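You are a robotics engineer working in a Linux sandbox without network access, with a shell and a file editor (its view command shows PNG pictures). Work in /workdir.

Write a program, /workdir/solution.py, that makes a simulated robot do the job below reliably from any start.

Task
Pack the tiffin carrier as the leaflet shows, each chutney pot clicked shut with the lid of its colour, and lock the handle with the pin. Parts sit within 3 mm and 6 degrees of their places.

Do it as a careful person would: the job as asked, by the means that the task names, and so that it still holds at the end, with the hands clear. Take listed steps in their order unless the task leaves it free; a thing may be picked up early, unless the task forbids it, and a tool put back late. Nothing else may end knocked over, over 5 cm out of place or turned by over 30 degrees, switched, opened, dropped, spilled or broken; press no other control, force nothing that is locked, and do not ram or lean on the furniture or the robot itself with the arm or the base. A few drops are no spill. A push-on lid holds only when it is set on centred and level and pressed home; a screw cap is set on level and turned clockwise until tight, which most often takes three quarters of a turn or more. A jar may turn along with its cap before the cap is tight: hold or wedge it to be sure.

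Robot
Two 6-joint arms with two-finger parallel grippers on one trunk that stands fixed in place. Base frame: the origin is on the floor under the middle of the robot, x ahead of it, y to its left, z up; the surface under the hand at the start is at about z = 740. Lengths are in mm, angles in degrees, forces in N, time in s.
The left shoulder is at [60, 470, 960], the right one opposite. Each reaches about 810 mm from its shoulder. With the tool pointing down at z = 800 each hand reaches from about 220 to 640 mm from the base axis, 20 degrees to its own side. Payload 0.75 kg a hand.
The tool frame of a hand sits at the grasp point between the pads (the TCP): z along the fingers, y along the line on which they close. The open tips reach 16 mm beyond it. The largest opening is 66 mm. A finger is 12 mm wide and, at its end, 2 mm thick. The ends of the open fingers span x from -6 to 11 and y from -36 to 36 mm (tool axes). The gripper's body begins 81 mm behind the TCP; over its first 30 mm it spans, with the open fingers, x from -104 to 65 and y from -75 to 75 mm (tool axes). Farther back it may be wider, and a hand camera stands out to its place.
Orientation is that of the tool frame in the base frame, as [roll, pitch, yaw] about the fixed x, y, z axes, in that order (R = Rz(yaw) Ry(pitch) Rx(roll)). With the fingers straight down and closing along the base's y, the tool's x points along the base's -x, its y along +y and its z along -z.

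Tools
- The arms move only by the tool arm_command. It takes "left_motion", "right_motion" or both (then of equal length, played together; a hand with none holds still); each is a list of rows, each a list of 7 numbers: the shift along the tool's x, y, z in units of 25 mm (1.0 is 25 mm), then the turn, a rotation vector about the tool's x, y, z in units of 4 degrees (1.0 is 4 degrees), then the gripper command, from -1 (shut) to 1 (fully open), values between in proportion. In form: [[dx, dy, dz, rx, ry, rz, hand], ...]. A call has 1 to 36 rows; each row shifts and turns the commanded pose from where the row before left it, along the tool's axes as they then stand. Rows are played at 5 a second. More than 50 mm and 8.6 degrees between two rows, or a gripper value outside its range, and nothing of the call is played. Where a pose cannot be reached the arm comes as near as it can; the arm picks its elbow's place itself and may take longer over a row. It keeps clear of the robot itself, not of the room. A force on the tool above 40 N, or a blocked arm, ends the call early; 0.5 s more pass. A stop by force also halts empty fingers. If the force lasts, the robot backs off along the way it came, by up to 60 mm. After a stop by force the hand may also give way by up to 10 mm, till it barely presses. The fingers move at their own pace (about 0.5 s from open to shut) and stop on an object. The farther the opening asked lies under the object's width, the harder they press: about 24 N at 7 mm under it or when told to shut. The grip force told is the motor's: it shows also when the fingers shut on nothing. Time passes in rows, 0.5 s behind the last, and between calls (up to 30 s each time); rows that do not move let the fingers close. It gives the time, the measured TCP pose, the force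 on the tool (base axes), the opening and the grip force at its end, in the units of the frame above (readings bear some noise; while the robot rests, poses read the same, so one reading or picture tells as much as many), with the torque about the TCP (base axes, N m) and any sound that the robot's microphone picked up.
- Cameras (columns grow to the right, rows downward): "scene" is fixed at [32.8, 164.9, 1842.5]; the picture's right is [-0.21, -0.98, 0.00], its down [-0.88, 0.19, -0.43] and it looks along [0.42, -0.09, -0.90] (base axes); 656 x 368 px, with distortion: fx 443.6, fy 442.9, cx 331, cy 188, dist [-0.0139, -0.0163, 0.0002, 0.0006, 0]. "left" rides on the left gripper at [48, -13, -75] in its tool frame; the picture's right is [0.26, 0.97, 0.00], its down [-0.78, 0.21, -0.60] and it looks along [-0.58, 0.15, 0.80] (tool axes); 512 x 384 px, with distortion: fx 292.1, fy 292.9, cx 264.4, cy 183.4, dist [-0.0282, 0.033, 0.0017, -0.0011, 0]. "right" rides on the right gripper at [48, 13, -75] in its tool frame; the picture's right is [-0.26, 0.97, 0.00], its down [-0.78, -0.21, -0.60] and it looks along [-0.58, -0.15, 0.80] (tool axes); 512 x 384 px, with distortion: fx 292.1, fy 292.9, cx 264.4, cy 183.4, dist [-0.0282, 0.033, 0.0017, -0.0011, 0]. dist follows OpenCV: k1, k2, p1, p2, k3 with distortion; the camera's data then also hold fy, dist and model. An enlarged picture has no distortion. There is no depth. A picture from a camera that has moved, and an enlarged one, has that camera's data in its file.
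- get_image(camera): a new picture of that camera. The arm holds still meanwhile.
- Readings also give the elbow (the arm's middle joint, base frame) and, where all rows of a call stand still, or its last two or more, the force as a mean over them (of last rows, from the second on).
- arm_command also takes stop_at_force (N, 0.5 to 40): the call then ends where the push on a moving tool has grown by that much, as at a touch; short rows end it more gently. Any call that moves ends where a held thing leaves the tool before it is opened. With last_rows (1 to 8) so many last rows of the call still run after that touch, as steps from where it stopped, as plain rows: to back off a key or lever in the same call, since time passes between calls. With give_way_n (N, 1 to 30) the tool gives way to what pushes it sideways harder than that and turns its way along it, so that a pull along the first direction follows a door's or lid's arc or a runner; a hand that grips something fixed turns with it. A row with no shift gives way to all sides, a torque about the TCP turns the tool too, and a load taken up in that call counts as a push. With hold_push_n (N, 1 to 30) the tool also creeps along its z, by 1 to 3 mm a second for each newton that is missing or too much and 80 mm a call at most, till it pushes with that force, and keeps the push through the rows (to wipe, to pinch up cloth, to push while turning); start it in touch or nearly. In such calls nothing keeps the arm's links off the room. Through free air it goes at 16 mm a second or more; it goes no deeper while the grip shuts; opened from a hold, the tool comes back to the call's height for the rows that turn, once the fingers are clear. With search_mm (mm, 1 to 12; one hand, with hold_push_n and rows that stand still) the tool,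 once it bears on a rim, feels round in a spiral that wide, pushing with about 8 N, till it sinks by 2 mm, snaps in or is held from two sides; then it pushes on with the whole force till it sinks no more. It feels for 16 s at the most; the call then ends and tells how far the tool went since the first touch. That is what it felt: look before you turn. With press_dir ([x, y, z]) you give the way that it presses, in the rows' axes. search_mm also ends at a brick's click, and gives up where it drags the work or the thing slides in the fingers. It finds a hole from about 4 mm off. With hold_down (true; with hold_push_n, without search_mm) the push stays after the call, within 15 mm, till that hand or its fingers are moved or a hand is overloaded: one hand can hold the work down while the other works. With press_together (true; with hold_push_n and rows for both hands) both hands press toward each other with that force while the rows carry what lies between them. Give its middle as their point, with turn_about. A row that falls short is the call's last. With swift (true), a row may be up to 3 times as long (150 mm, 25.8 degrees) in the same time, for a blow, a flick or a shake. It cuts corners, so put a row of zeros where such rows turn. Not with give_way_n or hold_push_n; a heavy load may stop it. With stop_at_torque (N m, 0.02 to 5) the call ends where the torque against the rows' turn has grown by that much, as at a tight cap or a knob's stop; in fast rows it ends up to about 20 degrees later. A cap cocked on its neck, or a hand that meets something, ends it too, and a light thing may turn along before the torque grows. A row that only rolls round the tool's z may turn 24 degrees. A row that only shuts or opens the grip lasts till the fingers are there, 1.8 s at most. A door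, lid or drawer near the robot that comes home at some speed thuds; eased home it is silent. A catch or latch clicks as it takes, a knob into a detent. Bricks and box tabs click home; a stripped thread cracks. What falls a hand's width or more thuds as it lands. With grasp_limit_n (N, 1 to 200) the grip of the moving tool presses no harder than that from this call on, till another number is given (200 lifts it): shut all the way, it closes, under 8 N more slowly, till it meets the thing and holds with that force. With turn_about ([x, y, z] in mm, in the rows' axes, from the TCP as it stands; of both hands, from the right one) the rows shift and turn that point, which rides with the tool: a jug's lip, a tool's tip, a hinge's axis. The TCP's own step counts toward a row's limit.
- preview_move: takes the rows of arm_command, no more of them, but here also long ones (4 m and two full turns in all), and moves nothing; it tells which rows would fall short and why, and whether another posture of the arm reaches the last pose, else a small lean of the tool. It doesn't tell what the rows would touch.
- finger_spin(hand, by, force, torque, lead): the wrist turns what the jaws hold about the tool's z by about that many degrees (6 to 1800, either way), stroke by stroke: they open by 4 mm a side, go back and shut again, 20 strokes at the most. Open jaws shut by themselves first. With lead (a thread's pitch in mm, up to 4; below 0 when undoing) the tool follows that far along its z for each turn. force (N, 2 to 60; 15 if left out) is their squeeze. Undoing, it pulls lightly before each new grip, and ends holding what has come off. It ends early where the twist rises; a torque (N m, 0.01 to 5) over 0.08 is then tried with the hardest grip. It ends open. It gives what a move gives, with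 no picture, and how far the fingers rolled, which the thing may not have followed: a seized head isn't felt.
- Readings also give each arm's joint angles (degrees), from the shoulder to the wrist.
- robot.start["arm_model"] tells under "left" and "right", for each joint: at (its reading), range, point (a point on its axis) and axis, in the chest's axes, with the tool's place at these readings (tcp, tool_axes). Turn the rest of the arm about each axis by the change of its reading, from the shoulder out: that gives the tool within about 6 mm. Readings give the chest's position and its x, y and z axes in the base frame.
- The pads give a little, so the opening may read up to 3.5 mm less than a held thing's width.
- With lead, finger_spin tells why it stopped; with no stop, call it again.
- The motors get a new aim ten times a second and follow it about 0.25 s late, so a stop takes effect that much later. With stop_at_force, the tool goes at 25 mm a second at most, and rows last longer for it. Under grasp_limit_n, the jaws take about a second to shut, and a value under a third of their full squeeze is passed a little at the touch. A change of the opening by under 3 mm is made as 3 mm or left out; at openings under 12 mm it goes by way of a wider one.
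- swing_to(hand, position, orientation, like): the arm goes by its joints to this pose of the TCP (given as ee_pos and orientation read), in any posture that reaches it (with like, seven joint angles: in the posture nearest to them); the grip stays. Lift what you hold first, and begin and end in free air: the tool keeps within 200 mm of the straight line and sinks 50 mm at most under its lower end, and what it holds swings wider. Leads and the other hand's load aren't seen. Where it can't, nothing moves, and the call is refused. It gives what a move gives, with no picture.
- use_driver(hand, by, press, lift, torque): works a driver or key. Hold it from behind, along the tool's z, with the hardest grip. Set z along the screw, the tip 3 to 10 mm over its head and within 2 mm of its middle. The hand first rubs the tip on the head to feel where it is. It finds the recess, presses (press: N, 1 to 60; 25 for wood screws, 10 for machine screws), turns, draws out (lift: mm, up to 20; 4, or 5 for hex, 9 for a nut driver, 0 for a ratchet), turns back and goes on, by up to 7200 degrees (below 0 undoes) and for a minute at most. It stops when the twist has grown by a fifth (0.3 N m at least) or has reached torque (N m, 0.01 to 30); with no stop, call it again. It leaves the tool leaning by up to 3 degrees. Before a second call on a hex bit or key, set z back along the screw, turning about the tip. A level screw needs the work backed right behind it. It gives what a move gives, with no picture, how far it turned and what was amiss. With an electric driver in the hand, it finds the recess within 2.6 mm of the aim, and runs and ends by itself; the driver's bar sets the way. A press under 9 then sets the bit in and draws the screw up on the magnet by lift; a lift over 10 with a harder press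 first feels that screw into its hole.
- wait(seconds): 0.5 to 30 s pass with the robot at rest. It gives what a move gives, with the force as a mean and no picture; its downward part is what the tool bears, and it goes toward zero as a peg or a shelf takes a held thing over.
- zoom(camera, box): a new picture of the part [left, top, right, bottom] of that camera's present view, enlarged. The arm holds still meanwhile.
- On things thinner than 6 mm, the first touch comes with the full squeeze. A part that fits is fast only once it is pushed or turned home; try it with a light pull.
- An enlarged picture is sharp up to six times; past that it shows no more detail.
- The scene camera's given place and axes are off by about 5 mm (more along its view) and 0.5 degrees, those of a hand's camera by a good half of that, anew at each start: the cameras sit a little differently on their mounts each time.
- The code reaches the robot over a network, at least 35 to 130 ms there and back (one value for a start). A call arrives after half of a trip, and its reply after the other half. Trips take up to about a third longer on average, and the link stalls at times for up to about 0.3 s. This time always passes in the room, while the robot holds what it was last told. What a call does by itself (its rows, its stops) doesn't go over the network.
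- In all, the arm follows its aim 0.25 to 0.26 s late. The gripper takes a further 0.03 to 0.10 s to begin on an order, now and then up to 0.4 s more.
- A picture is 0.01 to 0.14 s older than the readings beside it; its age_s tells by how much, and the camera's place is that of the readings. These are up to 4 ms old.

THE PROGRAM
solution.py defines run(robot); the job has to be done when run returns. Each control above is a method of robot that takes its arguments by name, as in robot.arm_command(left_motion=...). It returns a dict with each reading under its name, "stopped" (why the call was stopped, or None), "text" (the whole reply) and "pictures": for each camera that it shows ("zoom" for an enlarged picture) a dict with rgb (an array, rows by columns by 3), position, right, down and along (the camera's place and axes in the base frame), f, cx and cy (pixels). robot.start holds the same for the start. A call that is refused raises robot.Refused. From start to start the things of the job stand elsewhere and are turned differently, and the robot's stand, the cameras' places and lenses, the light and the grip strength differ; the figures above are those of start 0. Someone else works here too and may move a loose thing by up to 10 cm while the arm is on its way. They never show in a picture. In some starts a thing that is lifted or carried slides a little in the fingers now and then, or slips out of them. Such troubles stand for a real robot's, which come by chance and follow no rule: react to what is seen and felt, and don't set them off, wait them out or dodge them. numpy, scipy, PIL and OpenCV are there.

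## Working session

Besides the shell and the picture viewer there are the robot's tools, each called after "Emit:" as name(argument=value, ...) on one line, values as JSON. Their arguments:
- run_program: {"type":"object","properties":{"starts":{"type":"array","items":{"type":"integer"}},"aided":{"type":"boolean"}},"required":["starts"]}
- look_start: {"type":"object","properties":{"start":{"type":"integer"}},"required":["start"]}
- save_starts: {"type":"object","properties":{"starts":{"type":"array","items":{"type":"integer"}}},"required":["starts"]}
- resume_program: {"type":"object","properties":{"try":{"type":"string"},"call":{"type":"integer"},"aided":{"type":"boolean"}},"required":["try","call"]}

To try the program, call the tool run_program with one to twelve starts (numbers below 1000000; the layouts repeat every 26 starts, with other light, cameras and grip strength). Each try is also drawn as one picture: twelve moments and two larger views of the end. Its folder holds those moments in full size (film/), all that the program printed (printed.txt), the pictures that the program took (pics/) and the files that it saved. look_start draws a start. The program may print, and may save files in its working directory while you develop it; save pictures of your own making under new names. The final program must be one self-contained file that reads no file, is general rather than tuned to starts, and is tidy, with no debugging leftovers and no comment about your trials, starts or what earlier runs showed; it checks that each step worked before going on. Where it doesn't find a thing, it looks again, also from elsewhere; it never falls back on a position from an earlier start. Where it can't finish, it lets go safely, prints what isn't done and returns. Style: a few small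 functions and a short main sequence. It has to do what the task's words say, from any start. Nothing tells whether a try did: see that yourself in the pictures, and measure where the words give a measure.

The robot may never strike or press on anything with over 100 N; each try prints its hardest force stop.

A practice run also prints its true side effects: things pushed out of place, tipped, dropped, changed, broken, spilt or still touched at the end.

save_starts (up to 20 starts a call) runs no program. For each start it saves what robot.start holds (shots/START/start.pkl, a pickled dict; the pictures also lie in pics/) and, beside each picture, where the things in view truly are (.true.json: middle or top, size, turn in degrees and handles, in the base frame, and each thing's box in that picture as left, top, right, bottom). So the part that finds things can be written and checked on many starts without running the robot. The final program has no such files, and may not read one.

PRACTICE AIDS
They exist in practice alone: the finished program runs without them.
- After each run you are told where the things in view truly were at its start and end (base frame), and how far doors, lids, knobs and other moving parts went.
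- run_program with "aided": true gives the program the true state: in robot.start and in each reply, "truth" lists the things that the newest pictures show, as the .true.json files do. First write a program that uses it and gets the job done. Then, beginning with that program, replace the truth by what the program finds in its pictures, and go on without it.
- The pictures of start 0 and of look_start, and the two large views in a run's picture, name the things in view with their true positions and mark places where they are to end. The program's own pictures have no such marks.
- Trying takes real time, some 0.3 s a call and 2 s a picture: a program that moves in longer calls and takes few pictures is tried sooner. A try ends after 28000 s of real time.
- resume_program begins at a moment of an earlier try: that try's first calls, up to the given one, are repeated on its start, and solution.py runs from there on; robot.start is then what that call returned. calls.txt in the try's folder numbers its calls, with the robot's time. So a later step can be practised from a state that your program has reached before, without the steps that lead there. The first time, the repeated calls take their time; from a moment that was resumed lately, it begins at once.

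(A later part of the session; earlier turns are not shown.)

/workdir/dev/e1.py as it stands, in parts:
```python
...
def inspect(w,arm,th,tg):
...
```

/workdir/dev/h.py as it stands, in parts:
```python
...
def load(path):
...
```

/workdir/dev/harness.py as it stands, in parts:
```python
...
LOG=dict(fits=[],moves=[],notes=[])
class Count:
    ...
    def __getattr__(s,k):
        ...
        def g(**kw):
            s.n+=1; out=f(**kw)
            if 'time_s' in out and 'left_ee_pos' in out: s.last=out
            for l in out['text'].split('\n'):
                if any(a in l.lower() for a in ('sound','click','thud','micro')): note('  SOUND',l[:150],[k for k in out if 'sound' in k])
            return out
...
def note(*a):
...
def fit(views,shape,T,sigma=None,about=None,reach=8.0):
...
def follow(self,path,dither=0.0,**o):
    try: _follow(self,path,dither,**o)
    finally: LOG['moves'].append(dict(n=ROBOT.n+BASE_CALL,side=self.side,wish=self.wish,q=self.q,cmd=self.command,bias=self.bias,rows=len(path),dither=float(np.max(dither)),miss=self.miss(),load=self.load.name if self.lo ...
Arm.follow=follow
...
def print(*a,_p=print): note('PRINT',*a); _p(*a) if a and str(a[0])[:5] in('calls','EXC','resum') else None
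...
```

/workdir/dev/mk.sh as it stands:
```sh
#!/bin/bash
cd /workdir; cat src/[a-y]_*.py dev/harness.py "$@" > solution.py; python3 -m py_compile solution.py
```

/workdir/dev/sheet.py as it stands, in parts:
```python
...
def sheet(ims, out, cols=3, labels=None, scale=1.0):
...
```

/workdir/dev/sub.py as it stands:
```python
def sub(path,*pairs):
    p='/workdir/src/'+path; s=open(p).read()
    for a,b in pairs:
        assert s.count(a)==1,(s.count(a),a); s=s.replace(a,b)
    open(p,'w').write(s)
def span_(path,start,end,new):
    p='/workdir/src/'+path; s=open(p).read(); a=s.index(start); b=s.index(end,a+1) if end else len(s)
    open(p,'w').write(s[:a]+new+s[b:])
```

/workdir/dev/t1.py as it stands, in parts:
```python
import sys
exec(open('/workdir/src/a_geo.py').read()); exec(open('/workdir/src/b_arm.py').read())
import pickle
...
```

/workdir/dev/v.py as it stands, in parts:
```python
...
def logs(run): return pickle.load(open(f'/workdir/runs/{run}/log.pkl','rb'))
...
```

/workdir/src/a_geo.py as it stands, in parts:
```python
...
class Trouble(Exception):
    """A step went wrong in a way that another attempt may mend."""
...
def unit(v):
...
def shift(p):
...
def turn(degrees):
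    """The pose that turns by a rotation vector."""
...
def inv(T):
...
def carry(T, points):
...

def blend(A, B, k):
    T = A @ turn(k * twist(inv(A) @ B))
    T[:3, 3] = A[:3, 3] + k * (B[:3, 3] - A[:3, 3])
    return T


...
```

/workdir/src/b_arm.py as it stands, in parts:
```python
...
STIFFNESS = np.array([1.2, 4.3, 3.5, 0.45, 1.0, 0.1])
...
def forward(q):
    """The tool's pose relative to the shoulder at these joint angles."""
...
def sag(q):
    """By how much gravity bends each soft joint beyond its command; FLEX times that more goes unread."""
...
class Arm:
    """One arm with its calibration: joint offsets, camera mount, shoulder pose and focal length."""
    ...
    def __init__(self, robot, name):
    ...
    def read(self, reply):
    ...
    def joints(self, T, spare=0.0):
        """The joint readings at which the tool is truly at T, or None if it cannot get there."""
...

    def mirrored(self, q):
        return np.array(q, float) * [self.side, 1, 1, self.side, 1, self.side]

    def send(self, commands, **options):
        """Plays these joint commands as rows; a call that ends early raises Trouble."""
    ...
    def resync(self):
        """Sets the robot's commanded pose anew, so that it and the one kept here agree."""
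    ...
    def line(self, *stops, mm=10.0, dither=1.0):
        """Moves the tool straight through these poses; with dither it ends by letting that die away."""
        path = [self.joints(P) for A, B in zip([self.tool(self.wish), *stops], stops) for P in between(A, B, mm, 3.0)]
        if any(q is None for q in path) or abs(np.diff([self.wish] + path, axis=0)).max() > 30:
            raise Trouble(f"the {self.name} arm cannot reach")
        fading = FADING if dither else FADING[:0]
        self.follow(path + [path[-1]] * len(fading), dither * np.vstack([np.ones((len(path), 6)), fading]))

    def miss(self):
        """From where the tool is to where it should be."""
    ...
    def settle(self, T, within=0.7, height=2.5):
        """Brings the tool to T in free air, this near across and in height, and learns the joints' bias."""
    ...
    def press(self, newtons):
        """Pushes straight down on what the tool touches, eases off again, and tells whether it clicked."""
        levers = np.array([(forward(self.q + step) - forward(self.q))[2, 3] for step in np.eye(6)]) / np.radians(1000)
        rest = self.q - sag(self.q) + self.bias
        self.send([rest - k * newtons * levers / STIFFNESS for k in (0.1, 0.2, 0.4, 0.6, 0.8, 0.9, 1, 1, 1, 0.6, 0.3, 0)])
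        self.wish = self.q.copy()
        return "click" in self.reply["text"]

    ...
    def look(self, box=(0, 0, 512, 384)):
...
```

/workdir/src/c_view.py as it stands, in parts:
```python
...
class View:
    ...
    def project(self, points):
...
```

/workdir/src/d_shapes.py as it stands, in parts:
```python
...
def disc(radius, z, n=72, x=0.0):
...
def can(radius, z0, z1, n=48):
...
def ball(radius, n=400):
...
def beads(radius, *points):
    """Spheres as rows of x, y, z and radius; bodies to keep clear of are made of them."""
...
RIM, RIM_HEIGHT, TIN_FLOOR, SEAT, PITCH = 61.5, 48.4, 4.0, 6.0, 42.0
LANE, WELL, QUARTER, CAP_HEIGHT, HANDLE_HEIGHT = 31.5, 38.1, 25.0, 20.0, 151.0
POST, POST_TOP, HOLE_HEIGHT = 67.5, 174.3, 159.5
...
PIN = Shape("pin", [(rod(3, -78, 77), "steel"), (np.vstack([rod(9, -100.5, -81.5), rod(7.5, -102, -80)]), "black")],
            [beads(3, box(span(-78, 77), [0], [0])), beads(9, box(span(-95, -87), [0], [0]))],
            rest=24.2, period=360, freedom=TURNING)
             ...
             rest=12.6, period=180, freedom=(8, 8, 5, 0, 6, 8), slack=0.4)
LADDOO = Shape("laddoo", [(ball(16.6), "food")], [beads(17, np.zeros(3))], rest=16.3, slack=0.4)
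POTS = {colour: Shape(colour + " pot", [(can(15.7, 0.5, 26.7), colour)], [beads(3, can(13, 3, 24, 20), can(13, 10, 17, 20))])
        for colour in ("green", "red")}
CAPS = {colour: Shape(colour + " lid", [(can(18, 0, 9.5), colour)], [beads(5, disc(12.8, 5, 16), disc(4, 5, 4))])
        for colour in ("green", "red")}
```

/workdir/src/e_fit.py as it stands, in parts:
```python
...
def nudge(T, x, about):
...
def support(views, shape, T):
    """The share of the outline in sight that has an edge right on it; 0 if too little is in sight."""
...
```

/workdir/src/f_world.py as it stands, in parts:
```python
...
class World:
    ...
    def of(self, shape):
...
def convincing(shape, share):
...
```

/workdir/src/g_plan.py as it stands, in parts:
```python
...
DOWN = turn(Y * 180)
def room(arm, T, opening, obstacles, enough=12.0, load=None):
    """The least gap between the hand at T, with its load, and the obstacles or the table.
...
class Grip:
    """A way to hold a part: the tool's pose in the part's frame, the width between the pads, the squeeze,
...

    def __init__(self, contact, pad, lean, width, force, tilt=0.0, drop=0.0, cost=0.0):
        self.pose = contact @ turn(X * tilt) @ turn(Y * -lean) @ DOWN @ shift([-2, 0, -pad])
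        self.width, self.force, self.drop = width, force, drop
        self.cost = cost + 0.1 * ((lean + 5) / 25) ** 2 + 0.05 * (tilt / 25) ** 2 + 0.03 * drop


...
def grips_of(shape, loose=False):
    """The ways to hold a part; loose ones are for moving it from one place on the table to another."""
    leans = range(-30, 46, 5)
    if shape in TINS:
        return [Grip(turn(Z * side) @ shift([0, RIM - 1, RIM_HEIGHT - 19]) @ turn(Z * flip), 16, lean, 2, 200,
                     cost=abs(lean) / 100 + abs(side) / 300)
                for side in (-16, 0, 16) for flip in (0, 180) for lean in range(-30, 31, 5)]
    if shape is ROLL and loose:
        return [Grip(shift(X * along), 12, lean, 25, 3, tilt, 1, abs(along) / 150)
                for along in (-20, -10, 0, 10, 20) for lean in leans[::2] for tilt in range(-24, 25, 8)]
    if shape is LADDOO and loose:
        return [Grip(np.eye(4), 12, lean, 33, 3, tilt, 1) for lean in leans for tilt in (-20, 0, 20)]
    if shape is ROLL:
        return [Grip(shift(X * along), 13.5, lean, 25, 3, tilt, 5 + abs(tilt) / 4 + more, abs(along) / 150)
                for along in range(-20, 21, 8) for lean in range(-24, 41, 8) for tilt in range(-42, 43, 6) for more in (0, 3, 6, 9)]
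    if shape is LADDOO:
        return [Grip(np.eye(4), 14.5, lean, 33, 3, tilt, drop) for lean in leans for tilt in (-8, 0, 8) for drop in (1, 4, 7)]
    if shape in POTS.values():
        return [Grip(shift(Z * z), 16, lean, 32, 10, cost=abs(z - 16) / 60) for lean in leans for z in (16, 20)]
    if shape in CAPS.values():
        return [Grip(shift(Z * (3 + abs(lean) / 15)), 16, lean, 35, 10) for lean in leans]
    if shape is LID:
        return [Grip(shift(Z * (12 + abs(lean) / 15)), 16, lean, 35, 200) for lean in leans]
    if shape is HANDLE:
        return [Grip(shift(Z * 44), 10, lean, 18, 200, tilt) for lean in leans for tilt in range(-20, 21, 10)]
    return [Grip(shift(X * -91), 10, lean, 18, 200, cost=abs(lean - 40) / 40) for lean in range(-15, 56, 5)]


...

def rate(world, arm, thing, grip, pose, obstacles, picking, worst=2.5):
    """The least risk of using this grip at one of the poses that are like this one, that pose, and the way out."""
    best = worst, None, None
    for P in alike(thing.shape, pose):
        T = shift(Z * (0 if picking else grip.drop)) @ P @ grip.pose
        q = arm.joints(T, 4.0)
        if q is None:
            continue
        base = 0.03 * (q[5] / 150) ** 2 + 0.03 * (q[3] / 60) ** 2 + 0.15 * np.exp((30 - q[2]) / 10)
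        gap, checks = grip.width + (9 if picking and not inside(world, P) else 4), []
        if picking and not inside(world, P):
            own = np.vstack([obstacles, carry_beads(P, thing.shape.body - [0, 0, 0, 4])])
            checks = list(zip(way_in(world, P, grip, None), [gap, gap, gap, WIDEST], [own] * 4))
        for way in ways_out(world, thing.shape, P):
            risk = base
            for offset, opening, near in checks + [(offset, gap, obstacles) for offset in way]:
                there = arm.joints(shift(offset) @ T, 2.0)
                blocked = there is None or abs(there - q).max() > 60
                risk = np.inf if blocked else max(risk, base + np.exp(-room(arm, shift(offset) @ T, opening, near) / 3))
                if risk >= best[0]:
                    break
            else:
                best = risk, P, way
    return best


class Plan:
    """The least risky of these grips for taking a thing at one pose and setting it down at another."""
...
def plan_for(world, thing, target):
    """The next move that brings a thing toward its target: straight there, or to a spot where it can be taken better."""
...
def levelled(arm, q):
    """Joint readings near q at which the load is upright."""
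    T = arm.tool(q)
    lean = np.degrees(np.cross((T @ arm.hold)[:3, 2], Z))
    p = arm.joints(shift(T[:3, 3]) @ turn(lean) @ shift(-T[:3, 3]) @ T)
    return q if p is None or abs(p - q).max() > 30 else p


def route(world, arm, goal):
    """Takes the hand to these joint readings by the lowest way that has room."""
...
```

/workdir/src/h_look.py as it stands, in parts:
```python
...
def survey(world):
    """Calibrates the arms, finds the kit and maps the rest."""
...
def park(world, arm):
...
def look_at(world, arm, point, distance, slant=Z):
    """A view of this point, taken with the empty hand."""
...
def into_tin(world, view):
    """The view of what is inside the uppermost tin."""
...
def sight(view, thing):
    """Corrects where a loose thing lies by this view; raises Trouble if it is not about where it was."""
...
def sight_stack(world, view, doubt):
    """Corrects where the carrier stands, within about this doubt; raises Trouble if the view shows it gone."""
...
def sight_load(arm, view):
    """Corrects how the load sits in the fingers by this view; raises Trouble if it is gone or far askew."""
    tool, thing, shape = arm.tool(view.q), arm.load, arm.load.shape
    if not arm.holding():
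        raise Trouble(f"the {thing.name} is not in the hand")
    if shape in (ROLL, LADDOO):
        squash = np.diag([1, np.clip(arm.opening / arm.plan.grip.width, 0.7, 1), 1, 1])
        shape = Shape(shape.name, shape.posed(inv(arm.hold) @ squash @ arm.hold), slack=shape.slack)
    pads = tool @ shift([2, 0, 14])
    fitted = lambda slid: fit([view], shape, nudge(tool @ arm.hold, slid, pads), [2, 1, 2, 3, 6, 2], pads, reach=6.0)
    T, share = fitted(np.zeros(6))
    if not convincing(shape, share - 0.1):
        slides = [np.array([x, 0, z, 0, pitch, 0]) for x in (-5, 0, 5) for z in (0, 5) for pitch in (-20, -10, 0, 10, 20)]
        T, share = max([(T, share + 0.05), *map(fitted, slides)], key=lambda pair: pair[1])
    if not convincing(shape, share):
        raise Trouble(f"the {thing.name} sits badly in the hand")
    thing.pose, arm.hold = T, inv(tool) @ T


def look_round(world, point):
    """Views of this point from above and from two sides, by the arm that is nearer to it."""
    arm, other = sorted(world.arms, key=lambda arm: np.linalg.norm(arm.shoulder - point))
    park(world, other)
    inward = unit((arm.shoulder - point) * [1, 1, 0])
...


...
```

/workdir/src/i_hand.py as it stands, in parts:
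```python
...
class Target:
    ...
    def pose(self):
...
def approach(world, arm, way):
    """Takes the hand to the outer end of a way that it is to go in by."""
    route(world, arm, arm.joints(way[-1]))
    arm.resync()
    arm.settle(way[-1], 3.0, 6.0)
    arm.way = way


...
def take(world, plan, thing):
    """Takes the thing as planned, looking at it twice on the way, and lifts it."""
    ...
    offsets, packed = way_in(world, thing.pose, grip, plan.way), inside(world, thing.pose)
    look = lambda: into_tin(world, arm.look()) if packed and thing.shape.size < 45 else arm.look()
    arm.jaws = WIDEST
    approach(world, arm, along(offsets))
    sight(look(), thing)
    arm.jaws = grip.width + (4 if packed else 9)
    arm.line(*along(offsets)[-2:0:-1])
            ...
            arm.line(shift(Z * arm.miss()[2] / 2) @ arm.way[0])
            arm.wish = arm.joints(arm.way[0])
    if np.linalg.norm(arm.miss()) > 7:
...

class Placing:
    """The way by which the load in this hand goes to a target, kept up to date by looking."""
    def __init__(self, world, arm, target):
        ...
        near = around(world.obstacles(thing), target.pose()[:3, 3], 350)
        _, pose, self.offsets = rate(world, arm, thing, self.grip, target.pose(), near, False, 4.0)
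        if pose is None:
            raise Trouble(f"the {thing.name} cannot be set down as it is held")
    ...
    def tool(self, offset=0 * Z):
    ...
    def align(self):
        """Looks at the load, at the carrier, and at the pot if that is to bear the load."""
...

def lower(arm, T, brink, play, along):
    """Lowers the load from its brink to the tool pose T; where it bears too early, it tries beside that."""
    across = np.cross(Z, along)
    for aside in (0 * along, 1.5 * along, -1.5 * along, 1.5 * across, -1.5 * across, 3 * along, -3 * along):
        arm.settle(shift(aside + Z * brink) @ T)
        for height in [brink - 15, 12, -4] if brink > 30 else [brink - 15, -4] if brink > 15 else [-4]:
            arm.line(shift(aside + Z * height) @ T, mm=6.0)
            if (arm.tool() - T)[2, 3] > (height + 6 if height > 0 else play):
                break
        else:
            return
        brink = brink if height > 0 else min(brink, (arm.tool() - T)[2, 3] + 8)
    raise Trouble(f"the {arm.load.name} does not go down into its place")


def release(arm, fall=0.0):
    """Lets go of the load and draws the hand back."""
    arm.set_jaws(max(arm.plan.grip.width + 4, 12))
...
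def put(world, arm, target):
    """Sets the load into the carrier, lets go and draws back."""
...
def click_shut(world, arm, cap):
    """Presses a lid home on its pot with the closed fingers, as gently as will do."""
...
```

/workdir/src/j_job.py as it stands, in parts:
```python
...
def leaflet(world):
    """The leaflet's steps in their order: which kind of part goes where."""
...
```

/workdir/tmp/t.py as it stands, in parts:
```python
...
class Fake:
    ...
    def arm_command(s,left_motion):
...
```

```bash
cd /workdir && python3 - <<'E'
import pickle
D=pickle.load(open('/workdir/runs/012_start1/survey.pkl','rb'))
print(D['start']['arm_model']['left']['range'])
exec(open('dev/sub.py').read())
sub('a_geo.py',('''def blend(A, B, k):''','''def spun(T, degrees):
    """The pose turned about its own origin, by a rotation vector in the base's axes."""
    return shift(T[:3, 3]) @ turn(degrees) @ shift(-T[:3, 3]) @ T


def blend(A, B, k):'''))
sub('b_arm.py',('''    def mirrored(self, q):''','''    def toward(self, T):
        """The joint readings for T, or, where that is just out of reach, for T leaning a little outward."""
        axis = unit(np.cross(T[:3, 2], T[:3, 3] - self.shoulder))
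        for degrees in np.arange(0, 5, 0.25):
            if (q := self.joints(spun(T, degrees * axis), -1.0)) is not None:
                return q
        raise Trouble(f"the {self.name} arm cannot reach")

    def pressing(self, q, newtons):
        """The joint readings to aim at, so that a tool that is held up at q presses straight down."""
        levers = np.array([(forward(q + step) - forward(q))[2, 3] for step in np.eye(6)]) / np.radians(1000)
        return q - newtons * levers / STIFFNESS

    def mirrored(self, q):'''),
('''        path = [self.joints(P) for A, B''','''        path = [self.toward(P) for A, B'''),
('''        if any(q is None for q in path) or abs(np.diff([self.wish] + path, axis=0)).max() > 30:
            raise Trouble(f"the {self.name} arm cannot reach")''','''        if abs(np.diff([self.wish] + path, axis=0)).max() > 30:
            raise Trouble(f"the {self.name} arm cannot go straight there")'''),
('''        levers = np.array([(forward(self.q + step) - forward(self.q))[2, 3] for step in np.eye(6)]) / np.radians(1000)
        rest = self.q - sag(self.q) + self.bias
        self.send([rest - k * newtons * levers / STIFFNESS for k in (0.1, 0.2, 0.4, 0.6, 0.8, 0.9, 1, 1, 1, 0.6, 0.3, 0)])
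''','''        shares = (0.1, 0.2, 0.4, 0.6, 0.8, 0.9, 1, 1, 1, 0.6, 0.3, 0)
        self.send([self.pressing(self.q, k * newtons) - sag(self.q) + self.bias for k in shares])
'''))
sub('d_shapes.py',('[(ball(16.6), "food")]','[(ball(17.2), "food")]'),
('''[(can(15.7, 0.5, 26.7), colour)], [beads(3, can(13, 3, 24, 20), can(13, 10, 17, 20))])
        for colour in ("green", "red")}''','''[(can(radius, 0.5, 26.7), colour)], [beads(3, can(13, 3, 24, 20), can(13, 10, 17, 20))])
        for colour, radius in (("green", 15.6), ("red", 16.0))}'''),
('[(can(18, 0, 9.5), colour)], [beads(5, disc(12.8, 5, 16)','[(can(18.4, 0, 9.5), colour)], [beads(5, disc(13.4, 5, 16)'),
('38.1, 25.0, 20.0, 151.0','38.1, 25.0, 20.0, 151.4'))
sub('g_plan.py',('''    def __init__(self, contact, pad, lean, width, force, tilt=0.0, drop=0.0, cost=0.0):
        self.pose = contact @ turn(X * tilt) @ turn(Y * -lean) @ DOWN @ shift([-2, 0, -pad])''','''    def __init__(self, contact, pad, lean, width, force, tilt=0.0, drop=0.0, cost=0.0, aside=0.0):
        self.pose = contact @ turn(X * tilt) @ turn(Y * -lean) @ DOWN @ shift([-2 - aside, 0, -pad])'''),
('''[Grip(shift(Z * (3 + abs(lean) / 15)), 16, lean, 35, 10) for lean in leans]''','''[Grip(shift(Z * (2.8 + abs(lean) / 25)), 16, lean, 36.5, 10, aside=np.clip(lean / 6, -3, 3)) for lean in leans]'''),
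('cost=abs(lean - 40) / 40','cost=abs(lean - 15) / 40'),
('''        base = 0.03 * (q[5] / 150) ** 2 + 0.03 * (q[3] / 60) ** 2 + 0.15 * np.exp((30 - q[2]) / 10)''','''        base = 0.03 * (q[5] / 150) ** 2 + 0.03 * (q[3] / 60) ** 2 + 0.1 * np.exp((30 - q[2]) / 10)'''),
('''                there = arm.joints(shift(offset) @ T, 2.0)
                blocked = there is None or abs(there - q).max() > 60
                risk = np.inf if blocked else max(risk, base + np.exp(-room(arm, shift(offset) @ T, opening, near) / 3))
                if risk >= best[0]:
                    break
''','''                there = arm.joints(shift(offset) @ T, 2.0 if planning else -1.0)
                if there is None or abs(there - q).max() > 60:
                    break
                risk = max(risk, base + np.exp(-room(arm, shift(offset) @ T, opening, near) / 3) + 0.2 * np.exp((26 - there[2]) / 5))
                if risk >= best[0]:
                    break
'''),
('''    lean = np.degrees(np.cross((T @ arm.hold)[:3, 2], Z))
    p = arm.joints(shift(T[:3, 3]) @ turn(lean) @ shift(-T[:3, 3]) @ T)''','''    p = arm.joints(spun(T, np.degrees(np.cross((T @ arm.hold)[:3, 2], Z))))'''))
E
grep -n "planning" src/*.py
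```

```text
[[-175.0, 175.0], [-104.0, 70.0], [0.0, 0.0], [2.0, 178.0], [-175.0, 175.0], [-105.0, 126.0], [-175.0, 175.0]]
src/g_plan.py:2:# ---------------------------------------------------------------- planning grips and ways
src/g_plan.py:135:                there = arm.joints(shift(offset) @ T, 2.0 if planning else -1.0)
```

```bash
cd /workdir && python3 - <<'E'
exec(open('dev/sub.py').read())
sub('g_plan.py',('2.0 if planning else -1.0)','spare - 2)'),('obstacles, picking, worst=2.5):','obstacles, picking, worst=2.5, spare=4.0):'),
('''        q = arm.joints(T, 4.0)
        if q is None:
            continue
        base''','''        q = arm.joints(T, spare)
        if q is None:
            continue
        base'''))
sub('i_hand.py',('near, False, 4.0)\n        if pose is None','near, False, 4.0, -2.0)\n        if pose is None'),
('route(world, arm, arm.joints(way[-1]))','route(world, arm, arm.toward(way[-1]))'),
('arm.wish = arm.joints(arm.way[0])','arm.wish = arm.toward(arm.way[0])'),
('''    look = lambda: into_tin(world, arm.look()) if packed and thing.shape.size < 45 else arm.look()
''','''    look = lambda: sight_stack(world, arm.look(), 2.0) if packed else sight(arm.look(), thing)
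'''),
('''    sight(look(), thing)
    arm.jaws''','''    look()
    arm.jaws'''),
('''    sight(look(), thing)
    arm.way''','''    look()
    arm.way'''))
span_('i_hand.py','def lower(','def release(','''def lower(arm, T, brink, play, along):
    """Lowers the load from its brink to the tool pose T; where it bears too early, it tries beside that."""
    across = np.cross(Z, along)
    for aside in (0 * along, 1.5 * along, -1.5 * along, 1.5 * across, -1.5 * across, 3 * along, -3 * along):
        arm.settle(shift(aside + Z * brink) @ T)
        for height in [brink - 15, 12, 0] if brink > 30 else [brink - 15, 0] if brink > 15 else [0]:
            stop = shift(aside + Z * height) @ T
            arm.line(stop, *[arm.tool(arm.pressing(arm.toward(stop), 2.5))] * (height == 0), mm=6.0)
            if (arm.tool() - T)[2, 3] > (height + 6 if height else play):
                break
        else:
            return
        brink = brink if height else min(brink, (arm.tool() - T)[2, 3] + 8)
    raise Trouble(f"the {arm.load.name} does not go down into its place")


''')
span_('h_look.py','    pads = tool @ shift([2, 0, 14])','def look_round','''    pads, kept = tool @ shift([2, 0, 14]), tool @ arm.hold
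    fitted = lambda slid: fit([view], shape, nudge(kept, slid, pads), [2, 1, 2, 3, 6, 2], pads, reach=6.0)
    T, share = fitted(np.zeros(6))
    if not convincing(shape, share - 0.2):
        options = [(T, share), (kept, support([view], shape, kept) + 0.1)]
        for x, z, pitch in itertools.product((-5, 0, 5), (0, 5), (-20, -10, 0, 10, 20)):
            T, share = fitted(np.array([x, 0, z, 0, pitch, 0]))
            options += [(T, share - 0.15)] * int(convincing(shape, share - 0.15))
        T, share = max(options, key=lambda pair: pair[1])
    if not convincing(shape, share + 0.12):
        raise Trouble(f"the {thing.name} sits badly in the hand")
    thing.pose, arm.hold = T, inv(tool) @ T


''')
E
cat > dev/e2.py <<'E'
def tz(tag,arm):
    T=ROBOT.last.get('truth') or []; r=arm.reply
    note(tag,arm.tool()[:3,3],'F',r[arm.name+'_contact_force'],[(t['name'],t['centre'],t['tilt']) for t in T if 'pot' in t['name'] and t['centre'][2]>790])
def save(v,name): LOG.setdefault('pics',{})[name]={k:x for k,x in v.__dict__.items() if k not in('arm','smooth','clear')}|dict(clear=v.clear>0.5,side=v.arm.side,tool=v.arm.tool(v.q))
def push(arm,n,rows=10):
    d=arm.tool()[:3,:3].T@-Z
    arm.read(ROBOT.arm_command(**{arm.name+'_motion':[[0,0,0,0,0,0,2*arm.jaws/66-1]]*rows},hold_push_n=n,press_dir=d.tolist()))
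    note('TEXT',[l for l in arm.reply['text'].split('\n') if not l.startswith(('right','left_j','left_el','chest'))])
def experiment(w,tag):
    WATCH[0]=True; steps=list(leaflet(w))
    if 'lid' in tag:
        arm=w.packer; th=arm.load; tg=steps[8][1]; put(w,arm,tg); th.pose=tg.pose()
        side=lambda: look_at(w,arm,carry(th.pose,th.shape.middle),170,Z-0.8*X)
        save(side(),'rest'); tz('rest',arm)
        def press(self,n):
            tz('before',self); push(self,n); tz(f'push {n}',self); self.command=self.q-sag(self.q); self.wish=self.q.copy(); self.resync(); return False
        Arm.press=press
        click_shut(w,arm,th); save(side(),'pushed'); tz('pushed',arm)
        th.pose=tg.pose(); p=Plan(w,arm,th,th.pose,th.pose); take(w,p,th); save(arm.look(),'lifted'); tz('lifted',arm)
    else:
        th=w.of(PIN)[0]; tg=steps[-1][1]; p=plan_for(w,th,tg.pose()); arm=p.arm; park(w,w.packer); take(w,p,th); save(arm.look(),'lifted')
        pl=Placing(w,arm,tg); out=unit(pl.offsets[-1]); pl.align(); save(arm.look(),'170')
        for d in (156,135,80,25,5,0):
            arm.settle(pl.tool(out*d),0.7,1.0) if d in(156,25) else arm.line(pl.tool(out*d),mm=4.0)
            v=arm.look(); save(v,str(d)); uv=v.project(carry(w.carrier.pose,[[0,0,155]]))[0]; uv=np.clip(uv,[128,96],[384,288]); save(arm.look([*(uv-[128,96]),*(uv+[128,96])]),f'{d}z')
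            note(d,arm.miss(),[(t['name'],t['centre'],t['yaw'],t['tilt']) for t in ROBOT.last.get('truth') or [] if 'pin' in t['name'] or 'carrier' in t['name']])
        arm.way=[arm.tool()@shift(-Z*b) for b in (0,20,50)]; release(arm); inspect(w,arm,th,tg)
E
sed -i "s/('sound','click','thud','micro')/('heard',)/" dev/harness.py; dev/mk.sh dev/e2.py
```

```text
(no output)
```

Emit:
resume_program(try="019_start1", call=475, aided=true)

```text
start 1: the program ran to its end; ended at 1527 s after 27 calls; force stops 0; side effects: none; picture: runs/020_start1/film.png
truly, at the start (base frame, mm): tiffin carrier middle [511.0, 193.0, 827.0], turned -91.0 degrees; ribbed tin middle [360.0, 360.0, 764.0], turned -90.0 degrees; three well tin middle [321.0, 533.0, 764.0], turned -87.0 degrees; quartered tin middle [502.0, 552.0, 764.0], turned 45.0 degrees; cheela roll middle [468.0, -18.0, 753.0], turned 96.0 degrees; cheela roll middle [478.0, -97.0, 761.0], turned 22.0 degrees; cheela roll middle [316.0, -201.0, 761.0], turned -162.0 degrees; laddoo middle [393.0, -281.0, 756.0], turned 45.0 degrees; laddoo middle [410.0, -210.0, 764.0], turned -90.0 degrees; laddoo middle [505.0, -210.0, 764.0], turned -90.0 degrees; laddoo middle [406.0, 20.0, 756.0], turned -180.0 degrees; green chutney pot middle [305.0, 29.0, 753.0], turned 36.0 degrees; red chutney pot middle [579.0, -97.0, 753.0], turned 2.0 degrees; green chutney pot middle [388.0, -33.0, 753.0], turned -89.0 degrees; tiffin lid middle [511.0, 349.0, 749.0], turned -87.0 degrees; carrying handle middle [371.0, 154.0, 786.0], turned -101.0 degrees
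truly, at the end (base frame, mm): tiffin carrier middle [511.0, 192.0, 827.0], turned -90.0 degrees; ribbed tin middle [512.0, 191.0, 770.0], turned -90.0 degrees; three well tin middle [513.0, 191.0, 812.0], turned 90.0 degrees; quartered tin middle [502.0, 552.0, 764.0], turned 45.0 degrees; cheela roll middle [480.0, 191.0, 763.0], turned -90.0 degrees; cheela roll middle [544.0, 193.0, 763.0], turned 90.0 degrees; laddoo middle [393.0, -281.0, 756.0], turned 45.0 degrees; laddoo middle [505.0, -210.0, 764.0], turned -90.0 degrees; laddoo middle [406.0, 20.0, 756.0], turned -180.0 degrees; green chutney pot middle [512.0, 153.0, 805.0], turned 35.0 degrees; red chutney pot middle [513.0, 191.0, 805.0], turned 62.0 degrees; green chutney pot middle [515.0, 229.0, 808.0], turned 58.0 degrees; tiffin lid middle [511.0, 349.0, 749.0], turned -87.0 degrees; carrying handle middle [371.0, 154.0, 786.0], turned -101.0 degrees; tiffin pin middle [323.0, 163.0, 763.0], turned -11.0 degrees; green pot lid middle [546.0, -9.0, 745.0], turned -111.0 degrees
resumed holding green lid 0.8
EXC ws/66-1]]*rows},hold_push_n=n,press_dir=d.tolist()))
             ~~~~~~~~~~~~~~~~~^^^^^^^^^^^^^^^^^^^^^^^^^^^^^^^^^^^^^^^^^^^^^^^^^^^^^^^^^^^^^^^^^^^^^^^^^^^^^^^^^^^^^^^^^^^^^^^^
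  File "solution.py", line 1519, in g
    s.n+=1; out=f(**kw)
                ~^^^^^^
           ~~~~~~~~~~~~^^
Refused: 32 is not a number from 1 to 30

calls 27 real 82 cpu 4
```

Emit:
resume_program(try="019_start1", call=878, aided=true)

```text
start 1: the program ran to its end; ended at 2805 s after 48 calls; force stops 0; side effects: none; picture: runs/021_start1/film.png
truly, at the start (base frame, mm): tiffin carrier middle [511.0, 193.0, 827.0], turned -91.0 degrees; ribbed tin middle [360.0, 360.0, 764.0], turned -90.0 degrees; three well tin middle [321.0, 533.0, 764.0], turned -87.0 degrees; quartered tin middle [502.0, 552.0, 764.0], turned 45.0 degrees; cheela roll middle [468.0, -18.0, 753.0], turned 96.0 degrees; cheela roll middle [478.0, -97.0, 761.0], turned 22.0 degrees; cheela roll middle [316.0, -201.0, 761.0], turned -162.0 degrees; laddoo middle [393.0, -281.0, 756.0], turned 45.0 degrees; laddoo middle [410.0, -210.0, 764.0], turned -90.0 degrees; laddoo middle [505.0, -210.0, 764.0], turned -90.0 degrees; laddoo middle [406.0, 20.0, 756.0], turned -180.0 degrees; green chutney pot middle [305.0, 29.0, 753.0], turned 36.0 degrees; red chutney pot middle [579.0, -97.0, 753.0], turned 2.0 degrees; green chutney pot middle [388.0, -33.0, 753.0], turned -89.0 degrees; tiffin lid middle [511.0, 349.0, 749.0], turned -87.0 degrees; carrying handle middle [371.0, 154.0, 786.0], turned -101.0 degrees
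truly, at the end (base frame, mm): tiffin carrier middle [512.0, 192.0, 827.0], turned -90.0 degrees; ribbed tin middle [512.0, 191.0, 770.0], turned -90.0 degrees; three well tin middle [513.0, 192.0, 812.0], turned 90.0 degrees; quartered tin middle [513.0, 191.0, 854.0], turned -90.0 degrees; tiffin lid middle [514.0, 191.0, 881.0], turned -66.0 degrees; carrying handle middle [512.0, 193.0, 917.0], turned -90.0 degrees; tiffin pin middle [512.0, 181.0, 898.0], turned -179.0 degrees; green pot lid middle [513.0, 231.0, 817.0], turned 87.0 degrees; handle rest middle [352.0, 169.0, 752.0], turned -101.0 degrees; tiffin leaflet middle [699.0, 180.0, 873.0], turned -90.0 degrees; lunch board middle [420.0, -158.0, 744.0], turned -90.0 degrees; steamer plate middle [378.0, 763.0, 751.0], turned -90.0 degrees
resumed handle 0.7
EXC File "solution.py", line 1573, in run
    try: experiment(w,resumed(w))
         ~~~~~~~~~~^^^^^^^^^^^^^^
  File "solution.py", line 1603, in experiment
    arm.way=[arm.tool()@shift(-Z*b) for b in (0,20,50)]; release(arm); inspect(w,arm,th,tg)
                                                                       ~~~~~~~^^^^^^^^^^^^^
  File "solution.py", line 1448, in inspect
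    raise Trouble(f"the {thing.name} does not sit in its place")
<run_path>.Trouble: the pin does not sit in its place

calls 48 real 157 cpu 3
```

```bash
cd /workdir; grep -v "fit#" runs/020_start1/notes.txt | cut -c1-620 | head -20; echo; grep -v "pin hand 0.[0-2]" runs/021_start1/notes.txt | cut -c1-200 | head -40; cat > dev/p.py <<'E'
# usage: p.py run cols scale names...
exec(open('/workdir/dev/v.py').read().split('\nif __name__')[0])
L=logs(sys.argv[1]); sc=float(sys.argv[3])
sheet([cv2.resize(L['pics'][k]['rgb'],(int(512*sc),int(384*sc)),interpolation=cv2.INTER_AREA) for k in sys.argv[4:]],'/workdir/tmp/a.png',int(sys.argv[2]),labels=sys.argv[4:])
E
python3 dev/p.py 021_start1 3 1 lifted 170 156z 135z 80z 25 25z 0 0z
```

```text
[475] PRINT resumed holding green lid 0.80
[485]   jaws 39.00 -> 39.60 F 0.10 miss [-1.2  0.5 -4.6] [-1.   0.7 -4.5]
[489]   jaws 66.00 -> 66.00 F 0.10 miss [-0.5  0.2  0.3] [-1.1 -0.5  0.1]
[490] rest [478.4 216.3 886.4] F [0.9, -0.2, 0.0] [('green chutney pot', [512.0, 153.0, 805.0], 0), ('red chutney pot', [513.0, 191.0, 805.0], 0), ('green chutney pot', [513.0, 229.0, 805.0], 0)]
[491]   jaws 0.00 -> 0.60 F 0.20 miss [-1.1 -0.5  0.1] [-0.5 -0.1 -0.3]
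[497] before [516.4 224.1 839.1] F [-2.8, 2.6, -0.6] [('green chutney pot', [512.0, 153.0, 805.0], 0), ('red chutney pot', [513.0, 191.0, 805.0], 0), ('green chutney pot', [512.0, 229.0, 805.0], 0)]
[498]   SOUND heard: snap []
[498] TEXT ['time_s: 1522.4', 'left_ee_pos: [516.8, 232.4, 838.8]', 'left_orientation: [-179.7, -10.6, 110.9]', 'left_contact_force: [-4.9, 3.0, 13.1]', 'left_mean force: [-0.03, -0.14, 11.55]', 'left_wrist_torque: [0.16, 0.24, 0.03]', 'left_opening: 0.0', 'left_finger_force: 26.2', "left joints allow a turn about the tool's z of: [130.0, -210.0]", 'heard: snap']
[498] push 12 [518.7 223.  837.5] F [-4.9, 3.0, 13.1] [('green chutney pot', [512.0, 153.0, 805.0], 0), ('red chutney pot', [513.0, 191.0, 805.0], 0), ('green chutney pot', [514.0, 229.0, 805.0], 1)]
[499] before [518.7 223.  837.7] F [3.4, -1.8, 3.2] [('green chutney pot', [512.0, 153.0, 805.0], 0), ('red chutney pot', [513.0, 191.0, 805.0], 0), ('green chutney pot', [514.0, 229.0, 806.0], 2)]
[500] TEXT ['time_s: 1525.9', 'left_ee_pos: [521.8, 230.7, 840.1]', 'left_orientation: [178.8, -9.1, 111.0]', 'left_contact_force: [-3.5, 1.7, 23.2]', 'left_mean force: [-1.65, 0.46, 18.59]', 'left_wrist_torque: [0.19, 0.33, 0.02]', 'left_opening: 0.0', 'left_finger_force: 25.4', "left joints allow a turn about the tool's z of: [130.0, -210.0]"]
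[500] push 22 [523.7 221.2 839.1] F [-3.5, 1.7, 23.2] [('green chutney pot', [512.0, 153.0, 805.0], 0), ('red chutney pot', [513.0, 191.0, 805.0], 0), ('green chutney pot', [515.0, 229.0, 808.0], 12)]
[501] before [523.8 220.8 839.4] F [5.0, -3.0, 2.5] [('green chutney pot', [512.0, 153.0, 805.0], 0), ('red chutney pot', [513.0, 191.0, 805.0], 0), ('green chutney pot', [515.0, 229.0, 808.0], 11)]
[502] PRINT EXC ws/66-1]]*rows},hold_push_n=n,press_dir=d.tolist()))
             ~~~~~~~~~~~~~~~~~^^^^^^^^^^^^^^^^^^^^^^^^^^^^^^^^^^^^^^^^^^^^^^^^^^^^^^^^^^^^^^^^^^^^^^^^^^^^^^^^^^^^^^^^^^^^^^^^
  File "solution.py", line 1519, in g
    s.n+=1; out=f(**kw)
                ~^^^^^^

[878] PRINT resumed handle 0.70
[883]   fit#0 pin  0.90 [ 0.  -0.2 -0.7] [ 0.   0.  -0.3]
[886]   fit#1 pin  0.79 [-0.4  0.3 -0.2] [0.  0.  0.1]
[889]   jaws 0.00 -> 16.50 F 33.90 miss [ 0.  -0.   0.3] [-0.2 -0.2  0.3]
[892]   fit#2 pin hand 0.89 [ 0.3  0.6 -0.5] [0.8 0.2 0.3]
[897]   fit#3 pin hand 0.33 [-0.  -0.2 -0.1] [ 0.7 -0.6  1.4]
[897]   fit#6 pin hand 0.31 [ 4.2 -0.2  1.1] [ 0.3 -4.3  0.9]
[897]   fit#7 pin hand 0.32 [ 2.8 -0.4  2.2] [1.5 0.9 1.7]
[897]   fit#12 pin hand 0.31 [ 0.6 -0.8  0. ] [ 1.3 -0.3  1.6]
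[897]   fit#16 pin hand 0.33 [-0.  -0.2 -0.1] [ 0.7 -0.6  1.4]
[897]   fit#17 pin hand 0.36 [ 1.1 -0.  -1.2] [ 1.3 -5.1  1.4]
[897]   fit#18 pin hand 0.32 [ 2.1  0.1 -2.5] [-1.8 -8.6 -1.3]
[897]   fit#21 pin hand 0.32 [-0.5 -0.3 -3.9] [ 0.4 -4.8  0.8]
[897]   fit#22 pin hand 0.32 [-0.5 -0.6 -1.2] [ 1.4 -2.6  1.4]
[897]   fit#23 pin hand 0.30 [ 0.4 -0.2 -0.1] [-0.2  0.5 -0.1]
[897]   fit#26 pin hand 0.38 [-3.5 -0.1 -1.2] [1.  5.9 1.5]
[897]   fit#27 pin hand 0.44 [-2.6  0.1 -3. ] [1.5 0.3 1.6]
[897]   fit#33 pin hand 0.35 [-3.5 -0.1 -1.6] [0.3 3.8 0.1]
[897]   fit#34 uprights  0.61 [-0.4  0.1  0.1] [ 0.   0.  -0.1]
[903] 156 [-0.   0.8  0.3] [('tiffin carrier', [511.0, 192.0, 827.0], -90.0, 0), ('tiffin pin', [512.0, 24.0, 900.0], 180.0, 90)]
[906] 135 [-0.9  1.3  0.8] [('tiffin carrier', [512.0, 192.0, 827.0], -90.0, 0), ('tiffin pin', [512.0, 45.0, 900.0], -179.0, 90)]
[909] 80 [ 0.4  0.5 -0.1] [('tiffin carrier', [512.0, 192.0, 827.0], -90.0, 0), ('tiffin pin', [511.0, 100.0, 900.0], 180.0, 91)]
[914] 25 [-0.1  0.4  0.7] [('tiffin carrier', [512.0, 192.0, 827.0], -90.0, 0), ('tiffin pin', [511.0, 155.0, 900.0], -180.0, 91)]
[917] 5 [-0.2  0.2  0.9] [('tiffin carrier', [512.0, 192.0, 827.0], -90.0, 0), ('tiffin pin', [512.0, 176.0, 900.0], 180.0, 91)]
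[920] 0 [-0.   0.2  1.3] [('tiffin carrier', [512.0, 192.0, 827.0], -90.0, 0), ('tiffin pin', [512.0, 181.0, 900.0], -180.0, 90)]
[921]   jaws 22.00 -> 21.60 F 0.10 miss [-0.   0.2  1.3] [-0.   0.1  1. ]
[925]   jaws 66.00 -> 65.70 F 0.00 miss [ 0.5 -0.5  6.4] [ 0.2 -0.2  4.1]
[926]   fit#35 uprights  0.72 [ 0.2  0.6 -0.3] [ 0.   0.  -0.7]
[926]   fit#36 pin  0.21 [-0.1 -0.2 -1. ] [0.1 0.3 1.2]
[926] PRINT EXC File "solution.py", line 1573, in run
    try: experiment(w,resumed(w))
         ~~~~~~~~~~^^^^^^^^^^^^^^
  File "solution.py", line 1603, in experiment
    arm.way=[arm.tool()@shift(-Z*b) for b in (0,20,50)]; release(arm); inspect(w,arm,th,tg)
                                                                       ~~~~~~~^^^^^^^^^^^^^
  File "solution.py", line 1448, in inspect
    raise Trouble(f"the {thing.name} does not sit in its place")
<run_path>.Trouble: the pin does not sit in its place
```

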